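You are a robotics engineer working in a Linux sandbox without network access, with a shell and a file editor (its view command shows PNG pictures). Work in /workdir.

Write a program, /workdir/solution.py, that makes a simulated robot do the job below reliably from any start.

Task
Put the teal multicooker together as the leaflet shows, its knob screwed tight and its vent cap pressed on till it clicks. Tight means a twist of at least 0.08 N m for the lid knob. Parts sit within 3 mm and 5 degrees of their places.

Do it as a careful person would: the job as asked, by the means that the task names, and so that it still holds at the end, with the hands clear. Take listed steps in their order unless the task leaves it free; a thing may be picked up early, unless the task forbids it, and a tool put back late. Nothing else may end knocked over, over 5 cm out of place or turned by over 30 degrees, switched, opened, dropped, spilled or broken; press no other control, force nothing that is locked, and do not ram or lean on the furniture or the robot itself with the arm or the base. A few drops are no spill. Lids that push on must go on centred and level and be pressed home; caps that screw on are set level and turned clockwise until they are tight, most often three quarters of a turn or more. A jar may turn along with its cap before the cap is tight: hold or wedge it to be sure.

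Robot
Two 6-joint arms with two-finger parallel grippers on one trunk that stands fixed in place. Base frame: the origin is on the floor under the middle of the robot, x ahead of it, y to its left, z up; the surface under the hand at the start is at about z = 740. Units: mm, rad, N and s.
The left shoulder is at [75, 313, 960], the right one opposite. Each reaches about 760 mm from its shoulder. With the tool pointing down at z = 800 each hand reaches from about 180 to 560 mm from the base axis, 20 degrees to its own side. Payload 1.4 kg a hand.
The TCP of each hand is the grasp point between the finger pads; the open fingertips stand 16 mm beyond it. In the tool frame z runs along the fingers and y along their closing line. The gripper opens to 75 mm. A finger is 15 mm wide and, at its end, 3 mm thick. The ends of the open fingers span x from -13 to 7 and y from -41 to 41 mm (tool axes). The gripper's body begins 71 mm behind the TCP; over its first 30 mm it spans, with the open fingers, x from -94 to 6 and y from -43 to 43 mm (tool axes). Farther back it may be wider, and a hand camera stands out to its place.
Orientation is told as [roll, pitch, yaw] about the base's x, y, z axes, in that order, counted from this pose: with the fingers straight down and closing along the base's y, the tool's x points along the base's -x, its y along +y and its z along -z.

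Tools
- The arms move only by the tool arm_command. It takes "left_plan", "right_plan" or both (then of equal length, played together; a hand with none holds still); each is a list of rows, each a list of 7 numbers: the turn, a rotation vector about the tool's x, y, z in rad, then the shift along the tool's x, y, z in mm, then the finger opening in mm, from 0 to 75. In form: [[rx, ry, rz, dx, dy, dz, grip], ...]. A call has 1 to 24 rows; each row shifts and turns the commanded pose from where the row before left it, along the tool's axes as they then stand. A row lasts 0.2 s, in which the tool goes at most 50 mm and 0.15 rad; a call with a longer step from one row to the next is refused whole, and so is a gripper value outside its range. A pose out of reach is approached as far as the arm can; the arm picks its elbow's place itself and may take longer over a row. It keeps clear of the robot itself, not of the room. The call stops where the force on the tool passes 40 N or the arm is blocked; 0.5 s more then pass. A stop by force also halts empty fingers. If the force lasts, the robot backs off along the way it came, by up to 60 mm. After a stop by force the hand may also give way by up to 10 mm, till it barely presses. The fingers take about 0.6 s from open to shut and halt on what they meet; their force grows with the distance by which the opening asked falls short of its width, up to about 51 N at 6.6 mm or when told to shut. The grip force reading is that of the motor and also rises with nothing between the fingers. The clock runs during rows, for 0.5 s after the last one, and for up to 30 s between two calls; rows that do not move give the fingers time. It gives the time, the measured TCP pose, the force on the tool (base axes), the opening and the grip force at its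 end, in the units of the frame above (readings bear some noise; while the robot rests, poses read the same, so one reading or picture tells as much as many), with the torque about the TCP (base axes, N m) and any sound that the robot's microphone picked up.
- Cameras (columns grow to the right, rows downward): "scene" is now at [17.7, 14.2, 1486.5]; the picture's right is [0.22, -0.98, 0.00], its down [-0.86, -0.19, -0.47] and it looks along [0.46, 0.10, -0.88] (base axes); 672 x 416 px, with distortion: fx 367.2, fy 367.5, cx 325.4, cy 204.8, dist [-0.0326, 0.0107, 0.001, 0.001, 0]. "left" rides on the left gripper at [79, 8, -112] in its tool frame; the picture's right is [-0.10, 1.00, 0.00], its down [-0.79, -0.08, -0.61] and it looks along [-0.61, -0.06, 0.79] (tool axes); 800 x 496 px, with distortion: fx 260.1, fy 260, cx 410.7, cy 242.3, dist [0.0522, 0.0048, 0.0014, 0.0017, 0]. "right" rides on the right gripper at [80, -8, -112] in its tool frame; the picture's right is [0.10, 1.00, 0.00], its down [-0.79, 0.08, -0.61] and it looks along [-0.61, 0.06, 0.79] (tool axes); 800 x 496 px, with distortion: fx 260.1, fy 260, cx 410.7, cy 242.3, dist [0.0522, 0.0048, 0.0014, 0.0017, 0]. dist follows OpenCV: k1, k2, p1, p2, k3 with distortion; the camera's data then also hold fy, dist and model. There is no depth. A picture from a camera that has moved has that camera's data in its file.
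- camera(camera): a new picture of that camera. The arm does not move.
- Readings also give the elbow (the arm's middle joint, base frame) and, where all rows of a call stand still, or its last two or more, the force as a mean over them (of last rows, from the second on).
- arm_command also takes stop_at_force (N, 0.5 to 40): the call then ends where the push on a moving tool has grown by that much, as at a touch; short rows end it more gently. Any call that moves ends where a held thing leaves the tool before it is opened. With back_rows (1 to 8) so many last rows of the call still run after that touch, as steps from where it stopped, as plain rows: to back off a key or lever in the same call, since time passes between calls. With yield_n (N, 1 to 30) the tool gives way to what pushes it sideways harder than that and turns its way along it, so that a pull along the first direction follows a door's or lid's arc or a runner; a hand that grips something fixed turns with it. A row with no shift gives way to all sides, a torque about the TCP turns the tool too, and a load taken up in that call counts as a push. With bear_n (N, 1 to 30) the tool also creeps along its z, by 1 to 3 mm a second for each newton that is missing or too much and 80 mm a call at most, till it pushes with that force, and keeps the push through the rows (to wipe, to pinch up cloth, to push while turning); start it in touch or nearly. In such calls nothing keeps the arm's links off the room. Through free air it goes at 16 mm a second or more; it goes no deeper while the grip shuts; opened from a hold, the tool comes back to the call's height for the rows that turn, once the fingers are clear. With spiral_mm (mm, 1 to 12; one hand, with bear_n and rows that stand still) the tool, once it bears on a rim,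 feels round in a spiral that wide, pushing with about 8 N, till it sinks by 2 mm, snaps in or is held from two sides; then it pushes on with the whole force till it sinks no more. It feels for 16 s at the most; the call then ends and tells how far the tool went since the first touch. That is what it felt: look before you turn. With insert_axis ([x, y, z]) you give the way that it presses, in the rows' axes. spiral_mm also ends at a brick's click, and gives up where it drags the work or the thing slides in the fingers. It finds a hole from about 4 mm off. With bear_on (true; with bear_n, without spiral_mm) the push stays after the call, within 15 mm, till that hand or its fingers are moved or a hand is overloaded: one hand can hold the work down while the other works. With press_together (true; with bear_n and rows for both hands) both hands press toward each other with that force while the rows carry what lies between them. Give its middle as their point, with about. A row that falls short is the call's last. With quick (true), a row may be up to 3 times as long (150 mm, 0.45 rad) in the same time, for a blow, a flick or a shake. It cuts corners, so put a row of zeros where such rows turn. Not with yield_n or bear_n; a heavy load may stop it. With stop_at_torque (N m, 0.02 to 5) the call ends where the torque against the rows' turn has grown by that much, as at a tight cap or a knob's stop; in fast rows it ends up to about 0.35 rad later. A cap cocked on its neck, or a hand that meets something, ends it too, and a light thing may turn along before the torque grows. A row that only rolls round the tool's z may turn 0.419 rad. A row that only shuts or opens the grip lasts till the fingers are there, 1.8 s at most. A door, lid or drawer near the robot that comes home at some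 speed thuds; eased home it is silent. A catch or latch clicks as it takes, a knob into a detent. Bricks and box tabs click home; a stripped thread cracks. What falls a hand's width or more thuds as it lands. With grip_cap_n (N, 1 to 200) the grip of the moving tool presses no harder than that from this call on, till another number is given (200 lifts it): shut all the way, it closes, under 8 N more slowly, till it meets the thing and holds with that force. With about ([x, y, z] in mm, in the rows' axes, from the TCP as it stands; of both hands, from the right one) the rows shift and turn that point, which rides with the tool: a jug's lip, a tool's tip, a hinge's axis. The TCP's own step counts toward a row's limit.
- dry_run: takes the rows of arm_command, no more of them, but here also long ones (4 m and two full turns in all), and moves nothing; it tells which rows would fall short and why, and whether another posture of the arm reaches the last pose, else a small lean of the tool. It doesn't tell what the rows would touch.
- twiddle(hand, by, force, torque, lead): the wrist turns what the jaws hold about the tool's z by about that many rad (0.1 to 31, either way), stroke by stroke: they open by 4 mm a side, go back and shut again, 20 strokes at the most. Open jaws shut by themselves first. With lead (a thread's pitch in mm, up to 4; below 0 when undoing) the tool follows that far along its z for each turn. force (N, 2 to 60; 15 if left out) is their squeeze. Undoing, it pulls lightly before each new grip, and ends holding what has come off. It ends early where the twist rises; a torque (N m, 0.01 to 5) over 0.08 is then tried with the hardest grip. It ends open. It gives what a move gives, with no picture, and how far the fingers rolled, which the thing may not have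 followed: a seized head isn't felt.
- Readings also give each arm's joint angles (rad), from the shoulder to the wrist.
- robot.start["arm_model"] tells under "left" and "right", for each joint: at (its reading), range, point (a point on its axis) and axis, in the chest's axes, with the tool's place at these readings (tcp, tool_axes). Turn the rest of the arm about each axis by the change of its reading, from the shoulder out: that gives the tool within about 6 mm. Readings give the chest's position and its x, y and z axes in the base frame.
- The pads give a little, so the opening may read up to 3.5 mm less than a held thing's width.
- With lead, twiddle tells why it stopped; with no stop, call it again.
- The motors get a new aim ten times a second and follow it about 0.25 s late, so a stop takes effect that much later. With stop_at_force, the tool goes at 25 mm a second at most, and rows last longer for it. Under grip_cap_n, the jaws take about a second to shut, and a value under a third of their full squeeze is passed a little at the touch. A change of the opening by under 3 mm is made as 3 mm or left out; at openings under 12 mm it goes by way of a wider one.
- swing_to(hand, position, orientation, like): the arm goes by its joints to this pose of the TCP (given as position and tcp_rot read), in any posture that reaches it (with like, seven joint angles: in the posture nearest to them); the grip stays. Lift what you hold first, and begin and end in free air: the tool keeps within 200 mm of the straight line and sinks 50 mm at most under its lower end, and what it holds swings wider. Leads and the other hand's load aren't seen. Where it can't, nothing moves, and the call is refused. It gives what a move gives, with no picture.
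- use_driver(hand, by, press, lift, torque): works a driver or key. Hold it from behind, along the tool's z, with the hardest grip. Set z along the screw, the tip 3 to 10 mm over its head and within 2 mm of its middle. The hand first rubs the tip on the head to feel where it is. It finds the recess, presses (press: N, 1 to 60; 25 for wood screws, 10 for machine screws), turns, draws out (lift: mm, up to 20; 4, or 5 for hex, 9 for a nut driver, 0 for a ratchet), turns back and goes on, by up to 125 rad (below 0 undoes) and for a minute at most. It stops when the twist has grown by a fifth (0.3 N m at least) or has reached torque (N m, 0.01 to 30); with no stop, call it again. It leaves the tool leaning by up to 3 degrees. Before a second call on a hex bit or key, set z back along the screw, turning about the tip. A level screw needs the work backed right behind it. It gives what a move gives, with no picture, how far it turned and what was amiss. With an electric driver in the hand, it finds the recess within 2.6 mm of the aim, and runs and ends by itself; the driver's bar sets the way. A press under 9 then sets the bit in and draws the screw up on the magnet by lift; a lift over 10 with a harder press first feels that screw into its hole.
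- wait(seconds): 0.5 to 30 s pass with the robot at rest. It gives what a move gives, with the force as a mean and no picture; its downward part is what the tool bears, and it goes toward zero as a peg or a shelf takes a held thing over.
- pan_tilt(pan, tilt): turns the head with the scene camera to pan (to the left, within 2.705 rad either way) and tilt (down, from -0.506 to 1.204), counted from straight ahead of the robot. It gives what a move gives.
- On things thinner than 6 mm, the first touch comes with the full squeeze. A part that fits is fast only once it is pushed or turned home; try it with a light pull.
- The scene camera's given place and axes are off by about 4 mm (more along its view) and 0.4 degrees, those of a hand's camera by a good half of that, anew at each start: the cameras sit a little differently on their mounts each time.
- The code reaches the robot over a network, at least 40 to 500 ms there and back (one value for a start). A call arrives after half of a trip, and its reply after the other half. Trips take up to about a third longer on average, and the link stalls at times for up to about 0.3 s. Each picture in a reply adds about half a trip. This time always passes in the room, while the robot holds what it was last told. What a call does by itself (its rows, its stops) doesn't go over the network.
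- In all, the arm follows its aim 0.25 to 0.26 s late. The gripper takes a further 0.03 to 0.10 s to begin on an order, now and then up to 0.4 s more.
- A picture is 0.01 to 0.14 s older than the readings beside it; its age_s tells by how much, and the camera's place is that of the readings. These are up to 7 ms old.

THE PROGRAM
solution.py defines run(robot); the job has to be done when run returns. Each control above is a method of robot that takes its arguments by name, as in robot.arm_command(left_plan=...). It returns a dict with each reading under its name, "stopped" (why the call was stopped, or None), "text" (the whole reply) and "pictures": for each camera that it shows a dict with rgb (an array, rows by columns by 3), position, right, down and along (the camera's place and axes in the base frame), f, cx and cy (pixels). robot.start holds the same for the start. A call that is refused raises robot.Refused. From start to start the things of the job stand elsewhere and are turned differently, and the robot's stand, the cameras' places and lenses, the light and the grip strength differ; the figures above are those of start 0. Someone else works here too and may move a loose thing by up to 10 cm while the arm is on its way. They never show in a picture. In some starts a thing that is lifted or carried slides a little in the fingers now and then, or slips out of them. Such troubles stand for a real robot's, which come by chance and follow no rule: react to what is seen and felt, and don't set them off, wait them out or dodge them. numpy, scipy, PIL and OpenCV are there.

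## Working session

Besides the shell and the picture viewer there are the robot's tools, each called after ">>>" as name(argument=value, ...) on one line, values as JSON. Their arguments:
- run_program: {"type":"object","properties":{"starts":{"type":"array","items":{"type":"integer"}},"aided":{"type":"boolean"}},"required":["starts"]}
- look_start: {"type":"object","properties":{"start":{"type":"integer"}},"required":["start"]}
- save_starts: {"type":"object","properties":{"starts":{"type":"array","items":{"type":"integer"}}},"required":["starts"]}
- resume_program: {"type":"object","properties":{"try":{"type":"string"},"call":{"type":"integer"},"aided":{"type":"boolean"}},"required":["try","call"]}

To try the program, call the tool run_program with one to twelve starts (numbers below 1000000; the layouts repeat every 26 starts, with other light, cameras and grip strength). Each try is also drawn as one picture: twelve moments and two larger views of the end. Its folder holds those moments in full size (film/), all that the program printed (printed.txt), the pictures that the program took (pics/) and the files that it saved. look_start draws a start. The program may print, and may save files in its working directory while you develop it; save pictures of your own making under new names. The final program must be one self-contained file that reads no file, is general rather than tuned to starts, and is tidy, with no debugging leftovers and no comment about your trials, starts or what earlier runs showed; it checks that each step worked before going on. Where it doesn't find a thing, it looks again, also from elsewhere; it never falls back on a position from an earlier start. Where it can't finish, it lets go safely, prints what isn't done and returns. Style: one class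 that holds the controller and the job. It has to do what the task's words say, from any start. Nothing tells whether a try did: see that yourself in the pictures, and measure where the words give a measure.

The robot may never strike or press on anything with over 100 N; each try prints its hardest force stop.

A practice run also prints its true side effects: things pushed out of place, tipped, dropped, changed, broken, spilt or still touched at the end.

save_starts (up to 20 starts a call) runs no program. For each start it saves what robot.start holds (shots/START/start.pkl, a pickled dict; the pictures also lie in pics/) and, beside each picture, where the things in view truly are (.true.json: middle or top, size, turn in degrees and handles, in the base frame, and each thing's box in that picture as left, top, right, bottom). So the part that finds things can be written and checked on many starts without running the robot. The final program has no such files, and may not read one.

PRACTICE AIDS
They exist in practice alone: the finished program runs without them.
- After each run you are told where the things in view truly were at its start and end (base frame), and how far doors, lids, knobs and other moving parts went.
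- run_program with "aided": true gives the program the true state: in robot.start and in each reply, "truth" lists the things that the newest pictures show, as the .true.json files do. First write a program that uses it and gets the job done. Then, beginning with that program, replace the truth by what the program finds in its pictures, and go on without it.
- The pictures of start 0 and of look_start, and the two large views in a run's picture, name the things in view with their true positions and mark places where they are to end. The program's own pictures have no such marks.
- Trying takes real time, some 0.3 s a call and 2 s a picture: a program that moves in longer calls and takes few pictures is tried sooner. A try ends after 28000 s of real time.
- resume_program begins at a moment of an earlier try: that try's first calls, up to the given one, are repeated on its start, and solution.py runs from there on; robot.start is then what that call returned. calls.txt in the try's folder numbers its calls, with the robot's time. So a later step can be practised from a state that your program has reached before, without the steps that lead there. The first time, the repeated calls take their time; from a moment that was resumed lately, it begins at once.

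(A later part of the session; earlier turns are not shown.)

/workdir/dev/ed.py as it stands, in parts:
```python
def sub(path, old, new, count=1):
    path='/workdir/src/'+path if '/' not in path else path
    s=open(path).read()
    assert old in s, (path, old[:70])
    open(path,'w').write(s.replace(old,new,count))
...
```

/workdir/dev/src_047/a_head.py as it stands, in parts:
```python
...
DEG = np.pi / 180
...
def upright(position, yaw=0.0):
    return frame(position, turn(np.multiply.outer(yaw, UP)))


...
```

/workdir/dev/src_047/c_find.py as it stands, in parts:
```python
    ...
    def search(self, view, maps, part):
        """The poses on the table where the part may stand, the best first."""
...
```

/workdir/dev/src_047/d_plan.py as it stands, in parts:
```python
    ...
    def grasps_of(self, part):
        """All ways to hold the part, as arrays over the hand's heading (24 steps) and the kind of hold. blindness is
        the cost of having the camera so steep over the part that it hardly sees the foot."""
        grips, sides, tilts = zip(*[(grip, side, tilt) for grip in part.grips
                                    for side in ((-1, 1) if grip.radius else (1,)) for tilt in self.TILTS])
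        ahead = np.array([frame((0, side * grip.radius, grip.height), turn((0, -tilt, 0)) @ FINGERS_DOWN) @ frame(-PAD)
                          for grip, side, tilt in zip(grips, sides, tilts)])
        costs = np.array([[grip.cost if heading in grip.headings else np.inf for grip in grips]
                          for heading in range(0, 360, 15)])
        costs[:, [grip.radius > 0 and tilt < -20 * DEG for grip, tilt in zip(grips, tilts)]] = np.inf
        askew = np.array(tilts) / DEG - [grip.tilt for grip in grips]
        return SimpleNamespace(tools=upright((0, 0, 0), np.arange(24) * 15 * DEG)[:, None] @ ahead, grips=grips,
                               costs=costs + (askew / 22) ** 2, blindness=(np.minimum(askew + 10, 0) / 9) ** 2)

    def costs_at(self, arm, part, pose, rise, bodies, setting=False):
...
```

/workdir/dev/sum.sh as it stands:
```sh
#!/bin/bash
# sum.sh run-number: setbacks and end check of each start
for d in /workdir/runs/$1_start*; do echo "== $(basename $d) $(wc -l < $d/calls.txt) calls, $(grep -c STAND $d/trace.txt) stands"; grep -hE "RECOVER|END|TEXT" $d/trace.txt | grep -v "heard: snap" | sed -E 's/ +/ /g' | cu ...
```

View /workdir/v.png

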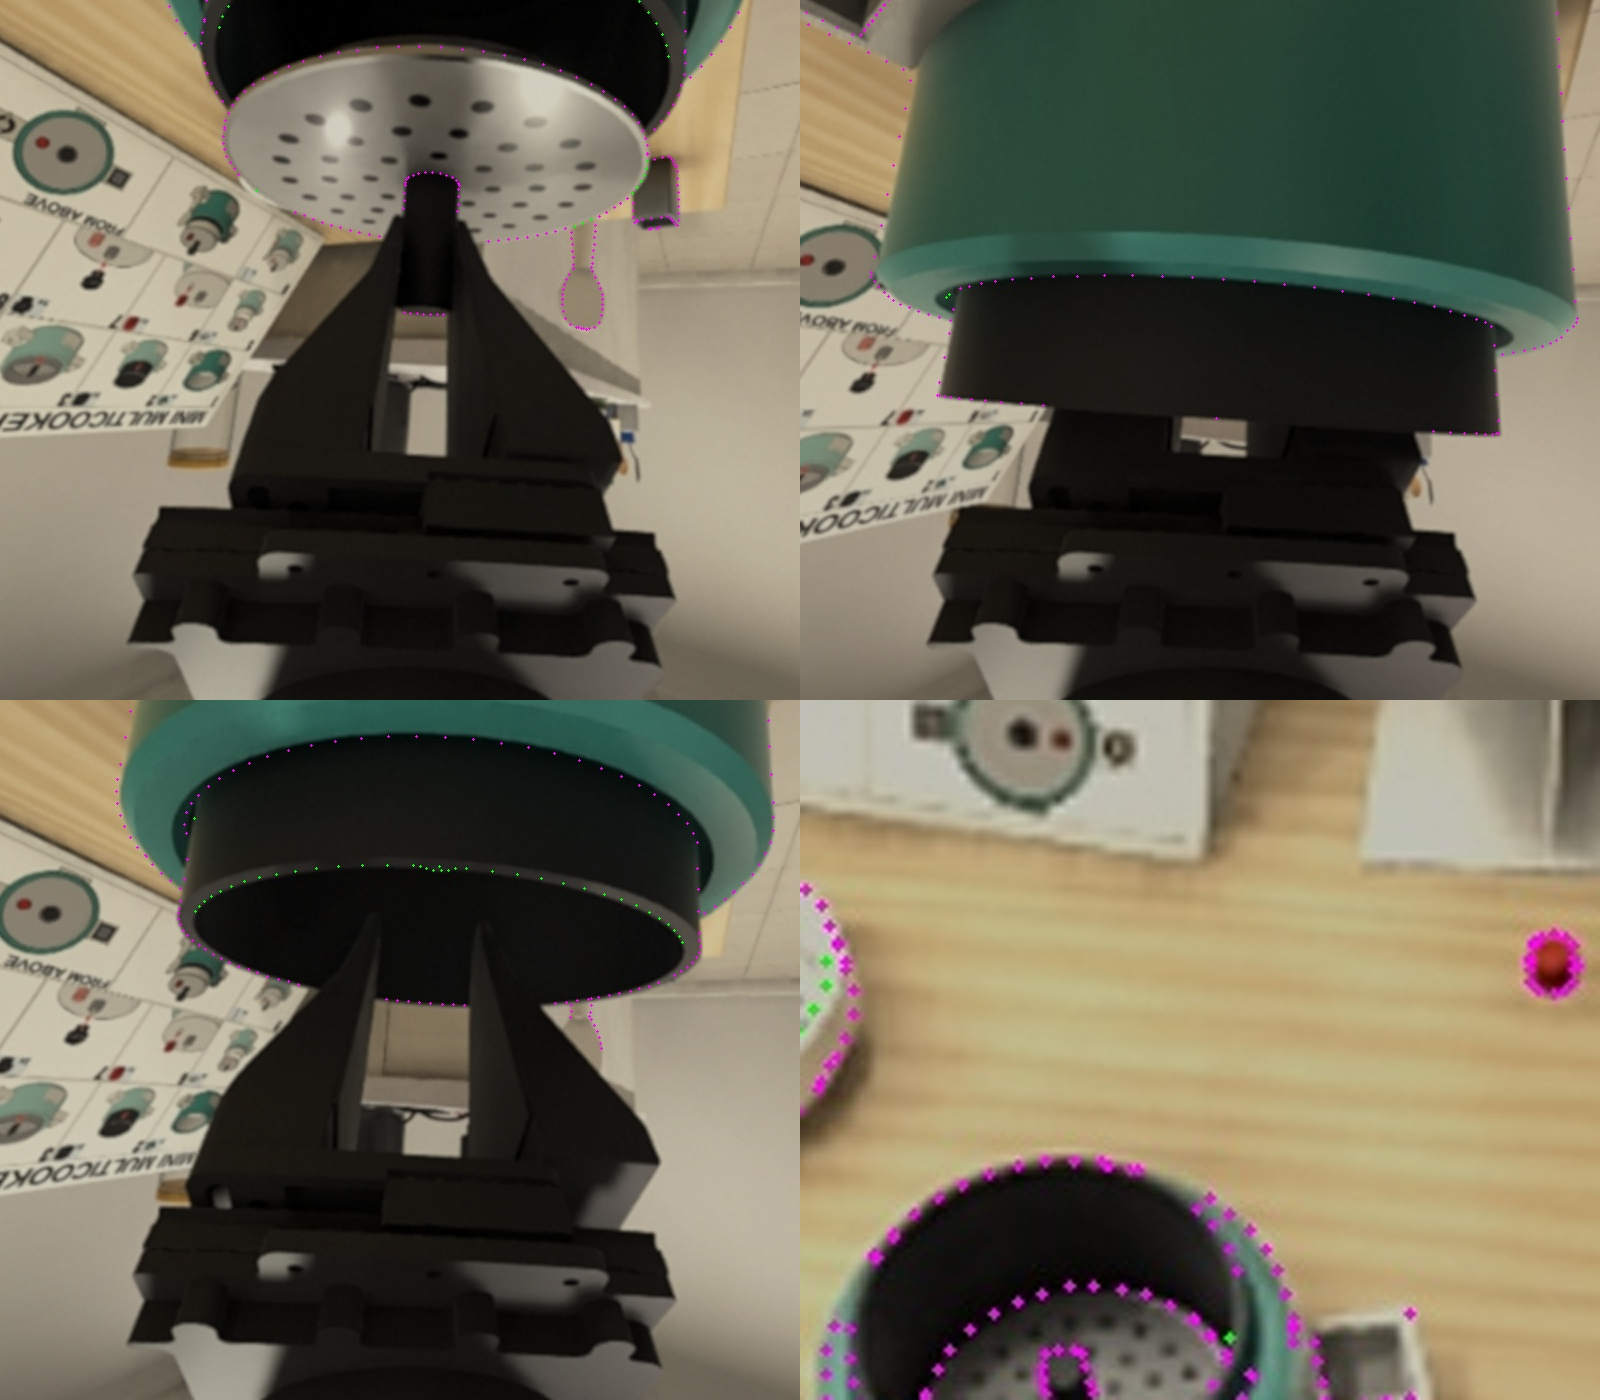

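```bash
cd /workdir; python3 - <<'E'
import glob,re,numpy as np
np.set_printoptions(precision=1,suppress=True)
R=[]
for f in sorted(glob.glob('runs/04[2467]_start*/trace.txt')):
    tilt=None;seen=None
    for l in open(f):
        m=re.search(r'TAKE rack (\w+).* tilt (-?\d+)',l)
        if m: tilt=int(m.group(2)); hand=m.group(1)
        m=re.search(r' look (left|right) (.*?)\|',l)
        if m: 
            s=re.search(r'rac([0-9.]+)',m.group(2)); seen=s and s.group(1)
        m=re.search(r'CENTRED rack (\w+) \[([^\]]*)\] true \[([^\]]*)\] \[([^\]]*)\]',l)
        if m:
            e,t,p=(np.array(m.group(k).split(),float) for k in (2,3,4))
            R.append((tilt,f[5:17],hand,seen,m.group(1),e,t,p,round(np.hypot(*t),1),round(np.hypot(*(t-p)),1),round(np.hypot(*(t-e)),1)))
for r in sorted(R,key=lambda r:r[0]): print(*r)
E
```

```text
16 042_start256 left 0.89 True [-1.3  0.8] [-1.4  1.4] [-1.4  0.4] 2.0 1.0 0.6
16 046_start301 left 0.53 False [-2.5 -0.3] [-2.4 -0.6] [-1.4 -0.6] 2.5 1.0 0.3
16 046_start301 left 0.84 True [-1.9  0.6] [-1.4  0.4] [-1.4 -0.6] 1.5 1.0 0.5
16 046_start302 left 0.91 True [-0.4  0.6] [-1.4  1.4] [-0.4  1.4] 2.0 1.0 1.3
16 046_start311 left 0.87 True [-1.3  1. ] [-1.5  1.4] [-0.5  1.4] 2.1 1.0 0.4
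16 047_start316 left 0.77 True [-0.6 -0.7] [-1.2  0.8] [-0.2  0.8] 1.4 1.0 1.6
24 042_start247 right 0.70 True [0.  0.6] [0.5 1. ] [-0.5 -1. ] 1.1 2.2 0.6
24 042_start250 right 0.90 True [-1.3 -0.4] [-2.2 -0.8] [-1.2 -0.8] 2.3 1.0 1.0
24 042_start251 right 0.90 True [-0.4  0.4] [-0.6  0.3] [-0.6 -0.7] 0.7 1.0 0.2
24 042_start255 right 0.91 True [-1.2 -0.2] [-1.4 -0.4] [-1.4  0.6] 1.5 1.0 0.3
24 042_start256 right 0.83 False [-1.8  0.4] [-2.4  0.4] [-1.4  0.4] 2.4 1.0 0.6
24 042_start257 right 0.86 True [-0.5  0.4] [-0.4  0.4] [-0.4  1.4] 0.6 1.0 0.1
24 044_start229 right 0.85 True [1.1 0.9] [0.6 0.6] [-0.4  0.6] 0.8 1.0 0.6
24 044_start266 right 0.88 True [-1.4 -0.2] [-1.1 -0.3] [-0.1 -1.3] 1.1 1.4 0.3
24 044_start272 right 0.87 True [-0.3 -1.1] [-0.2 -1.2] [-0.2  0.8] 1.2 2.0 0.1
24 044_start277 right 0.84 True [-0.4  0.5] [-0.2  1.2] [-0.2  1.2] 1.2 0.0 0.7
24 044_start280 right 0.77 True [-0.9 -1. ] [-0.2 -1.2] [-1.2 -0.2] 1.2 1.4 0.7
24 044_start284 right 0.79 True [-0.4 -0.2] [-0.4 -0.6] [-0.4  0.4] 0.7 1.0 0.4
24 046_start302 right 0.89 False [-1.8 -0.1] [-1.4  0.4] [-0.4  1.4] 1.5 1.4 0.6
24 046_start303 right 0.85 True [-0.4 -1.1] [-0.6 -0.6] [-1.6  0.4] 0.8 1.4 0.5
24 046_start304 right 0.81 True [-0.9  1.1] [-0.8  0.7] [0.2 0.7] 1.1 1.0 0.4
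24 046_start308 right 0.85 True [-0.6  0.5] [-1.5  1. ] [-1.5  1. ] 1.8 0.0 1.0
24 046_start309 right 0.88 True [-1.5  0.2] [-1.4  0.3] [-1.4  1.3] 1.4 1.0 0.1
24 046_start310 right 0.74 True [-1.3 -0.7] [-2.4 -0.6] [-1.4  0.4] 2.5 1.4 1.1
24 047_start306 right 0.69 True [-1.3  0.8] [-0.6 -0.4] [-0.6 -0.4] 0.7 0.0 1.4
24 047_start317 right 0.85 True [-1.4  0.4] [-1.6 -1.4] [-1.6 -0.4] 2.1 1.0 1.8
24 047_start318 right 0.87 True [-0.4 -1. ] [-0.1 -0.3] [-1.1 -0.3] 0.3 1.0 0.8
24 047_start319 right 0.85 True [-1.2  0.5] [-2.5  1. ] [-0.5  1. ] 2.7 2.0 1.4
32 042_start243 right 0.93 True [-1.2  0.2] [-1.5  0.4] [-0.5 -0.6] 1.6 1.4 0.4
32 042_start244 right 0.88 True [-1.   0.7] [-1.8  0.8] [-0.8 -1.2] 2.0 2.2 0.8
32 042_start254 right 0.75 True [-0.8  0.3] [-1.1  0.7] [-1.1  0.7] 1.3 0.0 0.5
32 044_start244 right 0.93 True [-1.1  0.8] [-2.2  1.2] [-1.2  0.2] 2.5 1.4 1.2
32 044_start263 right 0.85 True [-1.3 -0.5] [-1.6 -1.7] [-0.6 -0.7] 2.3 1.4 1.2
32 044_start264 right 0.72 True [-1.7  0.1] [-2.2  0.8] [-1.2 -0.2] 2.3 1.4 0.9
32 044_start268 right 0.76 True [-0.5  0.5] [-1.2  0.8] [-1.2 -0.2] 1.4 1.0 0.8
32 044_start275 right 0.74 True [-1.2  0.3] [-2.2 -0.2] [-1.2 -0.2] 2.2 1.0 1.1
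32 046_start300 right 0.88 True [-0.9  0.5] [-1.5  0. ] [-1.5  0. ] 1.5 0.0 0.8
32 046_start301 right 0.77 False [-2.1 -0.1] [-2.4 -0.6] [-1.4 -0.6] 2.5 1.0 0.6
32 046_start305 right 0.68 True [-0.4  0.5] [-1.4 -0.6] [-0.4  0.4] 1.5 1.4 1.5
32 046_start306 left 0.85 True [-0.7 -0.2] [-1.7  0.4] [0.3 0.4] 1.7 2.0 1.2
32 046_start311 right 0.86 False [-1.1  1.4] [-1.5  1.4] [-0.5  0.4] 2.1 1.4 0.4
32 047_start312 right 0.84 True [-1.2  0.8] [-1.4  0.4] [-1.4  0.4] 1.5 0.0 0.4
32 047_start314 left 0.80 True [-0.6 -1.6] [-1.6 -1.4] [-0.6 -0.4] 2.1 1.4 1.0
32 047_start315 right 0.88 True [-0.3  0.7] [-1.6  0.3] [-1.6  0.3] 1.6 0.0 1.4
32 047_start316 right 0.79 False [-2.1  0.9] [-2.2  0.8] [-0.2  0.8] 2.3 2.0 0.1
32 047_start320 right 0.79 True [0.7 1. ] [0.6 1.4] [-0.4  0.4] 1.5 1.4 0.4
32 047_start321 right 0.86 True [-0.9 -0.1] [-1.5 -0.6] [-1.5 -0.6] 1.6 0.0 0.8
32 047_start322 right 0.85 True [-0.   1.4] [-0.5  2. ] [-0.5  0. ] 2.1 2.0 0.8
40 044_start261 right None True [-0.3  0.1] [-2.2 -0.2] [-1.2 -0.2] 2.2 1.0 1.9
40 046_start307 right None True [ 0.1 -0.8] [-1.2 -1.8] [-1.2 -0.8] 2.2 1.0 1.6
40 047_start313 right None True [-0.   0.3] [-1.6 -2.4] [-0.6 -0.4] 2.9 2.2 3.1
```

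```bash
cd /workdir; python3 - <<'E'
exec(open('dev/ed.py').read())
sub('src/d_plan.py','''        the cost of having the camera so steep over the part that it hardly sees the foot."""''','''        the cost of having the camera so steep over the part that it hardly sees the foot, or so low that the pot's
        wall hides the rack."""''')
sub('src/d_plan.py','''        return SimpleNamespace(tools=upright((0, 0, 0), np.arange(24) * 15 * DEG)[:, None] @ ahead, grips=grips,
                               costs=costs + (askew / 22) ** 2, blindness=(np.minimum(askew + 10, 0) / 9) ** 2)
''','''        blindness = (np.minimum(askew + 10, 0) / 9) ** 2 + 15 * (part.name == "rack") * (askew > 25)
        return SimpleNamespace(tools=upright((0, 0, 0), np.arange(24) * 15 * DEG)[:, None] @ ahead, grips=grips,
                               costs=costs + (askew / 22) ** 2, blindness=blindness)
''')
E
diff src/d_plan.py dev/src_047/d_plan.py; awk 'length>120' src/*.py; ./mk.sh dev/rec.py dev/dbg.py dev/p10.py; rm -rf dev/src_048; cp -r src dev/src_048; df -h /workdir | tail -1
```

```text
61,62c61
<         the cost of having the camera so steep over the part that it hardly sees the foot, or so low that the pot's
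<         wall hides the rack."""
---
>         the cost of having the camera so steep over the part that it hardly sees the foot."""
71d69
<         blindness = (np.minimum(askew + 10, 0) / 9) ** 2 + 15 * (part.name == "rack") * (askew > 25)
73c71
<                                costs=costs + (askew / 22) ** 2, blindness=blindness)
---
>                                costs=costs + (askew / 22) ** 2, blindness=(np.minimum(askew + 10, 0) / 9) ** 2)
2122 solution.py
/dev/vda        252G   21G   61G  26% /
```

>>> run_program(starts=[313,307,261,323,324,325,326,327,328,329,330,331], aided=true)

```text
start 313: the program ran to its end; ended at 928 s after 513 calls; force stops 0; side effects: none; picture: runs/048_start313/film.png
truly, at the start (base frame, mm): mini multicooker middle [500.0, 148.0, 792.0], turned 4.0 degrees; inner pot middle [425.0, 359.0, 782.0], turned -77.0 degrees; steam rack middle [635.0, -114.0, 765.0], turned -106.0 degrees; steamer basket middle [619.0, 361.0, 763.0], turned -35.0 degrees; steel lid middle [461.0, -156.0, 763.0], turned -16.0 degrees; drip cup middle [375.0, 493.0, 766.0], turned -80.0 degrees; rice paddle middle [443.0, 542.0, 807.0], turned 55.0 degrees; vent cap middle [680.0, 1.0, 749.0], turned 158.0 degrees; lid knob middle [514.0, -349.0, 755.0], turned -16.0 degrees
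truly, at the end (base frame, mm): mini multicooker middle [413.0, 164.0, 792.0], turned 44.0 degrees; inner pot middle [411.0, 165.0, 822.0], turned -106.0 degrees; steamer basket middle [411.0, 166.0, 870.0], turned -82.0 degrees; steel lid middle [411.0, 167.0, 909.0], turned 45.0 degrees; drip cup middle [337.0, 94.0, 801.0], turned -46.0 degrees; rice paddle middle [486.0, 238.0, 842.0], turned 44.0 degrees; vent cap middle [442.0, 197.0, 913.0], turned 174.0 degrees; lid knob middle [411.0, 167.0, 935.0], turned 46.0 degrees
Setback: the cap isn't where it was.
The multicooker is together.

start 307: the program ran to its end; ended at 779 s after 525 calls; force stops 0; side effects: none; picture: runs/048_start307/film.png
truly, at the start (base frame, mm): mini multicooker middle [474.0, 72.0, 792.0], turned -3.0 degrees; inner pot middle [382.0, 261.0, 782.0], turned 11.0 degrees; steam rack middle [611.0, -210.0, 765.0], turned -84.0 degrees; steamer basket middle [560.0, 304.0, 763.0], turned -88.0 degrees; steel lid middle [426.0, -198.0, 763.0], turned -55.0 degrees; drip cup middle [376.0, 453.0, 766.0], turned -157.0 degrees; rice paddle middle [495.0, 418.0, 807.0], turned -124.0 degrees; vent cap middle [561.0, -83.0, 749.0], turned 52.0 degrees; lid knob middle [503.0, -332.0, 755.0], turned -17.0 degrees
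truly, at the end (base frame, mm): mini multicooker middle [375.0, 20.0, 792.0], turned -120.0 degrees; inner pot middle [376.0, 19.0, 822.0], turned 12.0 degrees; steamer basket middle [376.0, 19.0, 870.0], turned -123.0 degrees; steel lid middle [376.0, 19.0, 909.0], turned -120.0 degrees; drip cup middle [428.0, 109.0, 801.0], turned 60.0 degrees; rice paddle middle [326.0, -72.0, 842.0], turned -120.0 degrees; vent cap middle [355.0, -19.0, 913.0], turned 84.0 degrees; lid knob middle [376.0, 19.0, 935.0], turned 30.0 degrees
Setback: the pot slipped out of the fingers.
The multicooker is together.

start 261: the program ran to its end; ended at 1052 s after 542 calls; force stops 0; side effects: none; picture: runs/048_start261/film.png
truly, at the start (base frame, mm): mini multicooker middle [500.0, 148.0, 792.0], turned 4.0 degrees; inner pot middle [425.0, 359.0, 782.0], turned -77.0 degrees; steam rack middle [635.0, -114.0, 765.0], turned -106.0 degrees; steamer basket middle [619.0, 361.0, 763.0], turned -35.0 degrees; steel lid middle [461.0, -156.0, 763.0], turned -16.0 degrees; drip cup middle [375.0, 493.0, 766.0], turned -80.0 degrees; rice paddle middle [443.0, 542.0, 807.0], turned 55.0 degrees; vent cap middle [680.0, 1.0, 749.0], turned 158.0 degrees; lid knob middle [514.0, -349.0, 755.0], turned -16.0 degrees
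truly, at the end (base frame, mm): mini multicooker middle [413.0, 164.0, 792.0], turned 44.0 degrees; inner pot middle [411.0, 165.0, 822.0], turned -106.0 degrees; steamer basket middle [412.0, 166.0, 870.0], turned -90.0 degrees; steel lid middle [412.0, 167.0, 909.0], turned 45.0 degrees; drip cup middle [338.0, 93.0, 801.0], turned -45.0 degrees; rice paddle middle [487.0, 238.0, 842.0], turned 44.0 degrees; vent cap middle [442.0, 197.0, 913.0], turned 173.0 degrees; lid knob middle [412.0, 167.0, 935.0], turned 44.0 degrees
The multicooker is together.

start 323: the program ran to its end; ended at 960 s after 520 calls; force stops 0; side effects: none; picture: runs/048_start323/film.png
truly, at the start (base frame, mm): mini multicooker middle [413.0, 140.0, 792.0], turned -153.0 degrees; inner pot middle [348.0, 365.0, 782.0], turned -81.0 degrees; steam rack middle [558.0, -87.0, 765.0], turned -82.0 degrees; steamer basket middle [538.0, 365.0, 763.0], turned -83.0 degrees; steel lid middle [300.0, -151.0, 763.0], turned -161.0 degrees; drip cup middle [597.0, 194.0, 766.0], turned 25.0 degrees; rice paddle middle [469.0, 482.0, 807.0], turned -148.0 degrees; vent cap middle [523.0, -233.0, 749.0], turned -154.0 degrees; lid knob middle [447.0, -51.0, 755.0], turned 1.0 degrees
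truly, at the end (base frame, mm): mini multicooker middle [331.0, 134.0, 792.0], turned -75.0 degrees; inner pot middle [332.0, 135.0, 822.0], turned -142.0 degrees; steamer basket middle [333.0, 136.0, 870.0], turned -112.0 degrees; steel lid middle [333.0, 136.0, 909.0], turned -75.0 degrees; drip cup middle [305.0, 234.0, 801.0], turned -74.0 degrees; rice paddle middle [361.0, 34.0, 842.0], turned -74.0 degrees; vent cap middle [344.0, 94.0, 913.0], turned -109.0 degrees; lid knob middle [333.0, 136.0, 935.0], turned -14.0 degrees
The multicooker is together.

start 324: the program ran to its end; ended at 925 s after 489 calls; force stops 0; side effects: none; picture: runs/048_start324/film.png
truly, at the start (base frame, mm): mini multicooker middle [465.0, 29.0, 792.0], turned -174.0 degrees; inner pot middle [374.0, 329.0, 782.0], turned -106.0 degrees; steam rack middle [582.0, -163.0, 765.0], turned -93.0 degrees; steamer basket middle [595.0, 373.0, 763.0], turned 96.0 degrees; steel lid middle [399.0, -275.0, 763.0], turned -65.0 degrees; drip cup middle [414.0, 493.0, 766.0], turned -76.0 degrees; rice paddle middle [570.0, 201.0, 807.0], turned 10.0 degrees; vent cap middle [523.0, -265.0, 749.0], turned -171.0 degrees; lid knob middle [491.0, -411.0, 755.0], turned 75.0 degrees
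truly, at the end (base frame, mm): mini multicooker middle [366.0, 91.0, 792.0], turned -75.0 degrees; inner pot middle [367.0, 92.0, 822.0], turned -135.0 degrees; steamer basket middle [368.0, 92.0, 870.0], turned 28.0 degrees; steel lid middle [369.0, 93.0, 909.0], turned -75.0 degrees; drip cup middle [343.0, 192.0, 801.0], turned -164.0 degrees; rice paddle middle [396.0, -9.0, 842.0], turned 105.0 degrees; vent cap middle [380.0, 52.0, 913.0], turned -107.0 degrees; lid knob middle [369.0, 93.0, 935.0], turned 122.0 degrees
The multicooker is together.

start 325: the program ran to its end; ended at 1020 s after 574 calls; force stops 0; side effects: none; picture: runs/048_start325/film.png
truly, at the start (base frame, mm): mini multicooker middle [446.0, 135.0, 792.0], turned 22.0 degrees; inner pot middle [319.0, 357.0, 782.0], turned 98.0 degrees; steam rack middle [547.0, -131.0, 765.0], turned -97.0 degrees; steamer basket middle [554.0, 383.0, 763.0], turned -86.0 degrees; steel lid middle [375.0, -187.0, 763.0], turned -155.0 degrees; drip cup middle [272.0, 496.0, 766.0], turned 152.0 degrees; rice paddle middle [432.0, 450.0, 807.0], turned -84.0 degrees; vent cap middle [503.0, -291.0, 749.0], turned 79.0 degrees; lid knob middle [411.0, -43.0, 755.0], turned -107.0 degrees
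truly, at the end (base frame, mm): mini multicooker middle [446.0, 134.0, 792.0], turned 22.0 degrees; inner pot middle [446.0, 136.0, 822.0], turned 8.0 degrees; steamer basket middle [446.0, 137.0, 870.0], turned -97.0 degrees; steel lid middle [444.0, 138.0, 909.0], turned 22.0 degrees; drip cup middle [349.0, 98.0, 801.0], turned 112.0 degrees; rice paddle middle [542.0, 175.0, 842.0], turned -159.0 degrees; vent cap middle [484.0, 154.0, 913.0], turned 115.0 degrees; lid knob middle [444.0, 138.0, 935.0], turned -87.0 degrees
Setback: the lid slipped out of the fingers.
The multicooker is together.

start 326: the program ran to its end; ended at 933 s after 511 calls; force stops 0; side effects: none; picture: runs/048_start326/film.png
truly, at the start (base frame, mm): mini multicooker middle [418.0, 103.0, 792.0], turned -90.0 degrees; inner pot middle [345.0, 392.0, 782.0], turned 46.0 degrees; steam rack middle [554.0, -111.0, 765.0], turned 73.0 degrees; steamer basket middle [529.0, 336.0, 763.0], turned -97.0 degrees; steel lid middle [309.0, -158.0, 763.0], turned -8.0 degrees; drip cup middle [558.0, 505.0, 766.0], turned -98.0 degrees; rice paddle middle [492.0, 490.0, 807.0], turned 53.0 degrees; vent cap middle [286.0, -274.0, 749.0], turned 46.0 degrees; lid knob middle [424.0, -92.0, 755.0], turned 114.0 degrees; rice cooker plug middle [524.0, 770.0, 963.0], turned 90.0 degrees
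truly, at the end (base frame, mm): mini multicooker middle [418.0, 103.0, 792.0], turned -90.0 degrees; inner pot middle [419.0, 103.0, 822.0], turned -33.0 degrees; steamer basket middle [420.0, 102.0, 870.0], turned -146.0 degrees; steel lid middle [420.0, 103.0, 909.0], turned -90.0 degrees; drip cup middle [421.0, 207.0, 801.0], turned 179.0 degrees; rice paddle middle [421.0, 0.0, 842.0], turned 90.0 degrees; vent cap middle [420.0, 60.0, 913.0], turned 178.0 degrees; lid knob middle [420.0, 103.0, 935.0], turned 128.0 degrees
Setback: the pot isn't where it was.
The multicooker is together.

start 327: the program ran to its end; ended at 882 s after 553 calls; force stops 0; side effects: none; picture: runs/048_start327/film.png
truly, at the start (base frame, mm): mini multicooker middle [365.0, 81.0, 792.0], turned 29.0 degrees; inner pot middle [331.0, 441.0, 782.0], turned -14.0 degrees; steam rack middle [424.0, -164.0, 765.0], turned -91.0 degrees; steamer basket middle [549.0, 300.0, 763.0], turned -88.0 degrees; steel lid middle [431.0, -337.0, 763.0], turned 107.0 degrees; drip cup middle [456.0, 418.0, 766.0], turned -44.0 degrees; rice paddle middle [549.0, 419.0, 807.0], turned 67.0 degrees; vent cap middle [563.0, -297.0, 749.0], turned 6.0 degrees; lid knob middle [560.0, -13.0, 755.0], turned 78.0 degrees; rice cooker plug middle [524.0, 720.0, 963.0], turned 90.0 degrees; rice cooker cord middle [604.0, 738.0, 922.0]
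truly, at the end (base frame, mm): mini multicooker middle [350.0, 165.0, 792.0], turned -76.0 degrees; inner pot middle [353.0, 167.0, 822.0], turned -35.0 degrees; steamer basket middle [352.0, 166.0, 870.0], turned -96.0 degrees; steel lid middle [352.0, 167.0, 909.0], turned -77.0 degrees; drip cup middle [328.0, 266.0, 801.0], turned -75.0 degrees; rice paddle middle [379.0, 65.0, 842.0], turned 104.0 degrees; vent cap middle [362.0, 125.0, 913.0], turned 67.0 degrees; lid knob middle [352.0, 167.0, 935.0], turned 106.0 degrees
Setback: the pot isn't down in its place.
Setback: the cap isn't where it was.
The multicooker is together.

start 328: the program ran to its end; ended at 1005 s after 562 calls; force stops 0; side effects: none; picture: runs/048_start328/film.png
truly, at the start (base frame, mm): mini multicooker middle [410.0, 85.0, 792.0], turned 2.0 degrees; inner pot middle [303.0, 286.0, 782.0], turned 104.0 degrees; steam rack middle [546.0, -179.0, 765.0], turned -80.0 degrees; steamer basket middle [497.0, 325.0, 763.0], turned -24.0 degrees; steel lid middle [379.0, -166.0, 763.0], turned -13.0 degrees; drip cup middle [519.0, 460.0, 766.0], turned -102.0 degrees; rice paddle middle [589.0, 477.0, 807.0], turned -148.0 degrees; vent cap middle [511.0, -77.0, 749.0], turned -77.0 degrees; lid knob middle [407.0, -288.0, 755.0], turned -119.0 degrees
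truly, at the end (base frame, mm): mini multicooker middle [334.0, 41.0, 792.0], turned -106.0 degrees; inner pot middle [338.0, 41.0, 822.0], turned 118.0 degrees; steamer basket middle [337.0, 41.0, 870.0], turned -81.0 degrees; steel lid middle [336.0, 41.0, 909.0], turned -106.0 degrees; drip cup middle [365.0, 140.0, 801.0], turned 165.0 degrees; rice paddle middle [309.0, -60.0, 842.0], turned -106.0 degrees; vent cap middle [324.0, -1.0, 913.0], turned -33.0 degrees; lid knob middle [336.0, 41.0, 935.0], turned -75.0 degrees
Setback: the cooker isn't where it was.
Setback: the cooker slipped out of the fingers.
Setback: the lid slipped out of the fingers.
The multicooker is together.

start 329: the program ran to its end; ended at 875 s after 521 calls; force stops 0; side effects: none; picture: runs/048_start329/film.png
truly, at the start (base frame, mm): mini multicooker middle [438.0, 77.0, 792.0], turned 136.0 degrees; inner pot middle [367.0, 316.0, 782.0], turned -91.0 degrees; steam rack middle [538.0, -172.0, 765.0], turned -88.0 degrees; steamer basket middle [549.0, 347.0, 763.0], turned -125.0 degrees; steel lid middle [369.0, -274.0, 763.0], turned -167.0 degrees; drip cup middle [350.0, 515.0, 766.0], turned 151.0 degrees; rice paddle middle [286.0, 446.0, 807.0], turned -67.0 degrees; vent cap middle [410.0, -106.0, 749.0], turned -83.0 degrees; lid knob middle [509.0, -348.0, 755.0], turned -112.0 degrees; rice cooker cord middle [604.0, 738.0, 922.0]
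truly, at the end (base frame, mm): mini multicooker middle [331.0, 36.0, 792.0], turned -120.0 degrees; inner pot middle [334.0, 35.0, 822.0], turned -123.0 degrees; steamer basket middle [333.0, 35.0, 870.0], turned 173.0 degrees; steel lid middle [333.0, 35.0, 909.0], turned -120.0 degrees; drip cup middle [385.0, 125.0, 801.0], turned -29.0 degrees; rice paddle middle [281.0, -56.0, 842.0], turned -120.0 degrees; vent cap middle [311.0, -2.0, 913.0], turned -54.0 degrees; lid knob middle [333.0, 35.0, 935.0], turned -67.0 degrees
The multicooker is together.

start 330: the program ran to its end; ended at 783 s after 483 calls; force stops 0; side effects: none; picture: runs/048_start330/film.png
truly, at the start (base frame, mm): mini multicooker middle [447.0, -30.0, 792.0], turned -90.0 degrees; inner pot middle [336.0, 217.0, 782.0], turned 89.0 degrees; steam rack middle [510.0, -266.0, 765.0], turned -118.0 degrees; steamer basket middle [529.0, 239.0, 763.0], turned 84.0 degrees; steel lid middle [321.0, -361.0, 763.0], turned -1.0 degrees; drip cup middle [306.0, 363.0, 766.0], turned 134.0 degrees; rice paddle middle [452.0, 358.0, 807.0], turned -148.0 degrees; vent cap middle [604.0, -63.0, 749.0], turned 110.0 degrees; lid knob middle [443.0, -428.0, 755.0], turned -56.0 degrees; rice cooker cord middle [604.0, 638.0, 922.0]; leaflet middle [736.0, -270.0, 873.0], turned 90.0 degrees
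truly, at the end (base frame, mm): mini multicooker middle [324.0, -36.0, 792.0], turned -120.0 degrees; inner pot middle [325.0, -37.0, 822.0], turned 88.0 degrees; steamer basket middle [326.0, -37.0, 870.0], turned 28.0 degrees; steel lid middle [326.0, -38.0, 909.0], turned -120.0 degrees; drip cup middle [379.0, 51.0, 801.0], turned -31.0 degrees; rice paddle middle [274.0, -127.0, 842.0], turned -120.0 degrees; vent cap middle [304.0, -75.0, 913.0], turned 166.0 degrees; lid knob middle [326.0, -38.0, 935.0], turned 4.0 degrees
The multicooker is together.

start 331: the program ran to its end; ended at 810 s after 532 calls; force stops 0; side effects: none; picture: runs/048_start331/film.png
truly, at the start (base frame, mm): mini multicooker middle [484.0, 159.0, 792.0], turned 10.0 degrees; inner pot middle [344.0, 375.0, 782.0], turned 4.0 degrees; steam rack middle [535.0, -143.0, 765.0], turned -104.0 degrees; steamer basket middle [543.0, 422.0, 763.0], turned 14.0 degrees; steel lid middle [363.0, -63.0, 763.0], turned -166.0 degrees; drip cup middle [560.0, 551.0, 766.0], turned 10.0 degrees; rice paddle middle [356.0, 557.0, 807.0], turned -50.0 degrees; vent cap middle [410.0, -197.0, 749.0], turned -147.0 degrees; lid knob middle [418.0, -253.0, 755.0], turned 53.0 degrees
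truly, at the end (base frame, mm): mini multicooker middle [388.0, 132.0, 792.0], turned -62.0 degrees; inner pot middle [390.0, 134.0, 822.0], turned -66.0 degrees; steamer basket middle [390.0, 136.0, 870.0], turned -65.0 degrees; steel lid middle [390.0, 135.0, 909.0], turned -62.0 degrees; drip cup middle [342.0, 225.0, 801.0], turned -62.0 degrees; rice paddle middle [440.0, 41.0, 842.0], turned -62.0 degrees; vent cap middle [410.0, 97.0, 913.0], turned -119.0 degrees; lid knob middle [390.0, 135.0, 935.0], turned 112.0 degrees
Setback: the pot slipped out of the fingers.
The multicooker is together.
```

```bash
cd /workdir; dev/sum.sh 048 200; for f in runs/048_start*/trace.txt; do grep -H "CENTRED rack" $f | cut -c6-110; done; grep -H "TAKE rack" runs/048_start{313,307,261}/trace.txt | cut -c6-140
```

```text
== 048_start261 542 calls, 2 stands
542 END pot[0.8 +0] rac[1.3 +1] bas[0.8 +0] lid[1.4 +0 y+0] cap[1.3 +0] kno[1.4 +0] cup[1.6 +0 y+1] pad[0.9 +0 y+0]
== 048_start307 525 calls, 1 stands
 39 RECOVER Setback: the pot slipped out of the fingers.
 40 TEXT stopped in row 1 (left hand): the held thing left the tool; the commanded pose is now the measured one ['stopped in row 1 (left hand): the held thing left the tool; the commanded pose is now 
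525 END pot[1.2 +0] rac[1.2 +1] bas[1.2 +0] lid[1.2 +0 y+0] cap[0.7 +0] kno[1.2 +0] cup[1.2 +0 y+0] pad[1.1 +0 y+0]
== 048_start313 513 calls, 1 stands
221 RECOVER Setback: the cap isn't where it was.
513 END pot[0.8 +0] rac[2.4 +1] bas[0.3 +0] lid[1.2 +0 y+0] cap[1.3 +0] kno[1.2 +0] cup[0.7 +0 y+0] pad[0.1 +0 y+0]
== 048_start323 520 calls, 1 stands
520 END pot[1.5 +0] rac[0.8 +1] bas[1.4 +0] lid[1.4 +0 y+0] cap[1.1 +0] kno[1.4 +0] cup[1.9 +0 y+1] pad[0.7 +0 y+1]
== 048_start324 489 calls, 1 stands
489 END pot[1.5 +0] rac[0.9 +1] bas[0.5 +0] lid[1.5 +0 y+0] cap[2.0 +0] kno[1.5 +0] cup[1.5 +0 y+1] pad[0.7 +0 y+0]
== 048_start325 574 calls, 2 stands
180 TEXT stopped in row 9 (left hand): the held thing left the tool; the commanded pose is now the measured one ['stopped in row 9 (left hand): the held thing left the tool; the commanded pose is now 
180 RECOVER Setback: the lid slipped out of the fingers.
574 END pot[1.0 +0] rac[2.0 +1] bas[1.2 +0] lid[2.0 +0 y+0] cap[1.8 +0] kno[2.0 +0] cup[0.7 +0 y+0] pad[0.6 +0 y-1]
== 048_start326 511 calls, 1 stands
 53 RECOVER Setback: the pot isn't where it was.
511 END pot[1.5 +0] rac[1.5 +1] bas[1.1 +0] lid[0.5 +0 y+0] cap[0.5 +0] kno[0.5 +0] cup[0.5 +0 y+0] pad[1.1 +0 y+0]
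== 048_start327 553 calls, 1 stands
 67 RECOVER Setback: the pot isn't down in its place.
264 RECOVER Setback: the cap isn't where it was.
553 END pot[1.5 +0] rac[1.5 +1] bas[0.6 +0] lid[1.5 +0 y+0] cap[1.5 +0] kno[1.5 +0] cup[0.9 +0 y+1] pad[1.4 +0 y+0]
== 048_start328 562 calls, 2 stands
 6 RECOVER Setback: the cooker isn't where it was.
 22 TEXT stopped in row 4 (left hand): the held thing left the tool; the commanded pose is now the measured one ['stopped in row 4 (left hand): the held thing left the tool; the commanded pose is now 
 22 RECOVER Setback: the cooker slipped out of the fingers.
176 TEXT stopped in row 4 (right hand): the held thing left the tool; the commanded pose is now the measured one ['stopped in row 4 (right hand): the held thing left the tool; the commanded pose is no
176 RECOVER Setback: the lid slipped out of the fingers.
562 END pot[1.7 +0] rac[0.7 +1] bas[0.9 +0] lid[0.8 +0 y+0] cap[0.5 +0] kno[0.8 +0] cup[0.3 +0 y+0] pad[1.3 +0 y+0]
== 048_start329 521 calls, 1 stands
521 END pot[0.9 +0] rac[0.8 +1] bas[0.3 +0] lid[0.3 +0 y+0] cap[0.8 +0] kno[0.3 +0] cup[0.2 +0 y+0] pad[0.7 +0 y+0]
== 048_start330 483 calls, 1 stands
483 END pot[1.2 +0] rac[2.1 +1] bas[0.3 +0] lid[0.8 +0 y+0] cap[0.7 +0] kno[0.8 +0] cup[2.0 +0 y+0] pad[0.4 +0 y+0]
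== 048_start331 532 calls, 1 stands
 44 TEXT stopped in row 5 (left hand): the held thing left the tool; the commanded pose is now the measured one ['stopped in row 5 (left hand): the held thing left the tool; the commanded pose is now 
 44 RECOVER Setback: the pot slipped out of the fingers.
532 END pot[0.9 +0] rac[1.2 +1] bas[2.8 +0] lid[1.8 +0 y+0] cap[1.9 +0] kno[1.8 +0] cup[0.6 +0 y+0] pad[1.0 +0 y+0]
048_start261/trace.txt:131 CENTRED rack True [-0.8  0.7] true [-1.3  0.2] [-1.3  0.2]
048_start307/trace.txt:113 CENTRED rack True [-1.   0.3] true [-1.2  0.2] [-1.2  0.2]
048_start313/trace.txt:109 CENTRED rack True [-1.2 -0.6] true [-2.3 -0.8] [-0.3  0.2]
048_start323/trace.txt:106 CENTRED rack True [-0.  -0.8] true [-0.4 -0.6] [-0.4 -0.6]
048_start324/trace.txt:101 CENTRED rack True [-0.1 -0.3] true [ 0.6 -0.6] [-0.4  0.4]
048_start325/trace.txt: 96 CENTRED rack True [-0.1  0.7] true [-1.1  0.7] [-0.1 -0.3]
048_start326/trace.txt: 77 CENTRED rack True [-1.1  0.3] true [-1.5  0. ] [-0.5  0. ]
048_start327/trace.txt:147 CENTRED rack True [-1.1  1.1] true [-1.4  0.4] [-0.4 -0.6]
048_start328/trace.txt:121 CENTRED rack True [ 0.  -0.1] true [ 0.6 -0.3] [-0.4  0.7]
048_start329/trace.txt:112 CENTRED rack True [ 0.2 -0.3] true [-0.2 -0.8] [0.8 0.2]
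048_start330/trace.txt:103 CENTRED rack True [-1.1 -0.5] true [-1.2 -1.8] [-1.2  0.2]
048_start331/trace.txt:118 CENTRED rack True [-0.8 -0.4] true [-1.2 -0.2] [-0.2 -0.2]
048_start313/trace.txt: 69 TAKE rack right cost 5.5 heading 15 kind 0 tilt 32 spot None yaw 0 t 51
048_start307/trace.txt: 76 TAKE rack right cost 1.6 heading 0 kind 0 tilt 24 spot None yaw 165 t 50
048_start261/trace.txt: 66 TAKE rack right cost 11.4 heading 30 kind 0 tilt 40 spot [422.5   0. ] yaw 15 t 47
048_start261/trace.txt: 96 TAKE rack left cost 1.5 heading 345 kind 0 tilt 24 spot None yaw 315 t 50
```

```bash
cd /workdir; python3 - <<'E'
import re
L=open('runs/048_start331/trace.txt').read().split('\n')
on=False
for l in L:
    if 'INSERT basket' in l: on=True
    if not on: continue
    if re.search(r'TAKE|INSERT|CENTRED|LETGO|RECOVER',l): print(l[:150])
    m=re.search(r'\| basket [^|]*',l); c=re.search(r'\| cooker [^|]*',l)
    if m and c: print(l[:16],m.group(0)[:150],c.group(0)[:70])
E
python3 - <<'E'
import pickle,numpy as np
log=pickle.load(open('/workdir/runs/048_start331/log.pkl','rb')); last=None
for i,(n,kw,r) in enumerate(log):
    T={t['name']:t for t in r.get('truth',[])}
    if all(k in T for k in('mini multicooker','steamer basket')) and i>120:
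        s=(T['mini multicooker']['centre'],T['mini multicooker']['yaw'],T.get('inner pot',{}).get('centre'),T['steamer basket']['centre'])
        if (s[0],s[3])!=last and s[3][2]<872 and s[3][2]>860: print(i,s)
        last=(s[0],s[3])
E
grep -h END runs/04[24678]_start*/trace.txt | grep -o "bas\[[0-9.]*" | cut -c5- | sort -n | tr '\n' ' '
```

```text
134 INSERT basket
137 look left co | basket [393.1 137.3 885.9] off [ 3.8 -0.6 39. ] tilt 0.3 yaw 0.0 inhand [  5.5 -65.3  38.1] [ 1.1 -0.1 -0.3] ERR [0.2 4.3 0.9] ttilt 0  | cooker [389.3 137.9 740. ]  ERR [-1.   4.7  2.4] ttilt 0 dyaw -0 
139 look left co | basket [390.9 136.4 875.1] off [ 1.7 -1.6 28.2] tilt 0.2 yaw 0.0 inhand [  5.5 -65.3  38. ] [ 1.1 -0.1 -0.3] ERR [-0.2  4.4  1.1] ttilt 0  | cooker [389.2 137.9 740. ]  ERR [-1.1  4.7  2.4] ttilt 0 dyaw -0 
146 look left co | basket [388.6 138.4 851.8] off [-0.4  0.3  4.9] tilt 0.3 yaw 0.0 inhand [  5.5 -65.3  37.9] [ 1.1  0.  -0.2] ERR [-0.3  4.3  1.8] ttilt 1  | cooker [389.  138.1 740. ]  ERR [-1.3  4.9  2.4] ttilt 0 dyaw -0 
148 LETGO
152 look left co | basket [389.  137.  847.2] off [ 0.2 -1.   0.2] tilt 0.3 yaw 0.0 ERR [0.1 4.1 0.2] ttilt 0 | cooker [388.8 138.1 740. ]  ERR [-1.5  4.9  2.4] ttilt 0 dyaw -0 
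155 TAKE lid left cost 0.8 heading 345 kind 0 tilt 16 spot None yaw 0 t 59
160 TAKE lid left cost 0.9 heading 105 kind 0 tilt 16 spot None yaw 0 t 60
174 INSERT lid
177 look left li | basket [388.6 137.  847.2] off [-0.3 -0.8  0.2] tilt 0.2 yaw 0.0 ERR [-0.3  4.1  0.2] ttilt 0 | cooker [389.  137.9 740. ]  ERR [-1.3  4.7  2.4] ttilt 0 dyaw -0 
179 look left co | basket [388.5 137.1 847.3] off [-0.4 -0.7  0.2] tilt 0.2 yaw 0.0 ERR [-0.4  4.2  0.3] ttilt 0 | cooker [389.  137.9 740. ]  ERR [-1.3  4.6  2.4] ttilt 0 dyaw -0 
187 LETGO
191 look left co | basket [388.3 137.2 847.3] off [-0.7 -0.6  0.3] tilt 0.3 yaw 0.0 ERR [-0.7  4.3  0.3] ttilt 0  | cooker [389.  137.8 740. ]  ERR [-1.3  4.6  2.4] ttilt 0 dyaw 0 
194 TAKE cap left cost 3.1 heading 300 kind 0 tilt 32 spot None yaw 90 t 65
215 INSERT cap
229 LETGO
235 TAKE cap left cost 1.8 heading 270 kind 0 tilt 8 spot None yaw 0 t 67
250 LETGO
256 TAKE knob right cost 2.1 heading 0 kind 0 tilt 32 spot None yaw 120 t 69
269 INSERT knob
287 LETGO
293 TAKE knob left cost 3.5 heading 0 kind 0 tilt 16 spot None yaw -165 t 71
303 LETGO
307 TAKE knob left cost 3.5 heading 165 kind 0 tilt 16 spot None yaw -165 t 73
318 LETGO
322 TAKE knob left cost 3.5 heading 330 kind 0 tilt 16 spot None yaw -165 t 76
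334 LETGO
338 TAKE knob left cost 3.5 heading 135 kind 0 tilt 16 spot None yaw -165 t 79
348 LETGO
352 TAKE knob left cost 3.5 heading 300 kind 0 tilt 16 spot None yaw -165 t 81
362 LETGO
366 TAKE knob left cost 3.5 heading 105 kind 0 tilt 16 spot None yaw -165 t 84
376 LETGO
380 TAKE knob left cost 3.5 heading 270 kind 0 tilt 16 spot None yaw -165 t 86
392 LETGO
396 TAKE knob left cost 3.5 heading 75 kind 0 tilt 16 spot None yaw -165 t 89
407 LETGO
411 TAKE knob left cost 3.5 heading 240 kind 0 tilt 16 spot None yaw -165 t 91
424 LETGO
428 CENTRED lid False [0.8 0.4] true [0.8 3.8] [-0.2  0.8]
428 TAKE lid left cost 10.2 heading 60 kind 0 tilt 16 spot None yaw 45 t 94
439 LETGO
443 look left co | basket [389.1 138.5 847.2] off [-0.3  0.1  0.2] tilt 0.2 yaw 0.0 ERR [-0.8  2.5  0.2] ttilt 0  | cooker [389.2 138.2 740. ]  ERR [-1.1  5.   2.4] ttilt 0 dyaw 0 
443 CENTRED lid False [-0.5  1.8] true [-1.2  2.8] [-0.2  0.8]
443 TAKE lid left cost 30.2 heading 30 kind 0 tilt 16 spot None yaw 0 t 96
452 LETGO
456 look left co | basket [389.4 139.7 847.2] off [-0.1  1.3  0.2] tilt 0.2 yaw 0.0 ERR [-0.5  3.8  0.2] ttilt 0  | cooker [389.4 138.1 740. ]  ERR [-0.9  4.9  2.4] ttilt 0 dyaw 0 
456 CENTRED lid True [-0.1  0.9] true [-0.2  1.8] [-0.2  0.8]
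458 TAKE cup left cost 2.6 heading 0 kind 0 tilt 40 spot None yaw 0 t 98
472 INSERT cup
485 LETGO
492 TAKE paddle left cost 1.8 heading 90 kind 0 tilt 24 spot None yaw 0 t 104
507 INSERT paddle
522 LETGO
531 CENTRED lid True [0.3 2.3] true [-0.2  1.8] [-0.2  0.8]
147 ([388.0, 132.0, 792.0], -62.0, [390.0, 133.0, 822.0], [389.0, 133.0, 871.0])
150 ([388.0, 132.0, 792.0], -62.0, [390.0, 133.0, 822.0], [389.0, 133.0, 870.0])
334 ([388.0, 132.0, 792.0], -62.0, [390.0, 133.0, 822.0], [389.0, 132.0, 870.0])
344 ([388.0, 132.0, 792.0], -62.0, [390.0, 133.0, 822.0], [389.0, 133.0, 870.0])
372 ([388.0, 132.0, 792.0], -62.0, [390.0, 133.0, 822.0], [390.0, 132.0, 870.0])
420 ([388.0, 132.0, 792.0], -62.0, [390.0, 133.0, 822.0], [390.0, 133.0, 870.0])
424 ([388.0, 132.0, 792.0], -62.0, [390.0, 134.0, 823.0], [391.0, 136.0, 870.0])
440 ([388.0, 132.0, 792.0], -62.0, [390.0, 134.0, 822.0], [390.0, 136.0, 870.0])
0.3 0.3 0.3 0.3 0.3 0.3 0.5 0.5 0.5 0.5 0.5 0.5 0.5 0.5 0.6 0.6 0.6 0.6 0.7 0.7 0.7 0.7 0.7 0.8 0.8 0.8 0.8 0.8 0.8 0.8 0.8 0.9 0.9 0.9 0.9 0.9 1.1 1.1 1.2 1.2 1.2 1.3 1.3 1.3 1.4 1.4 1.4 1.4 1.5 1.5 1.6 1.6 1.7 1.7 1.9 2.5 2.8 286.1 
```

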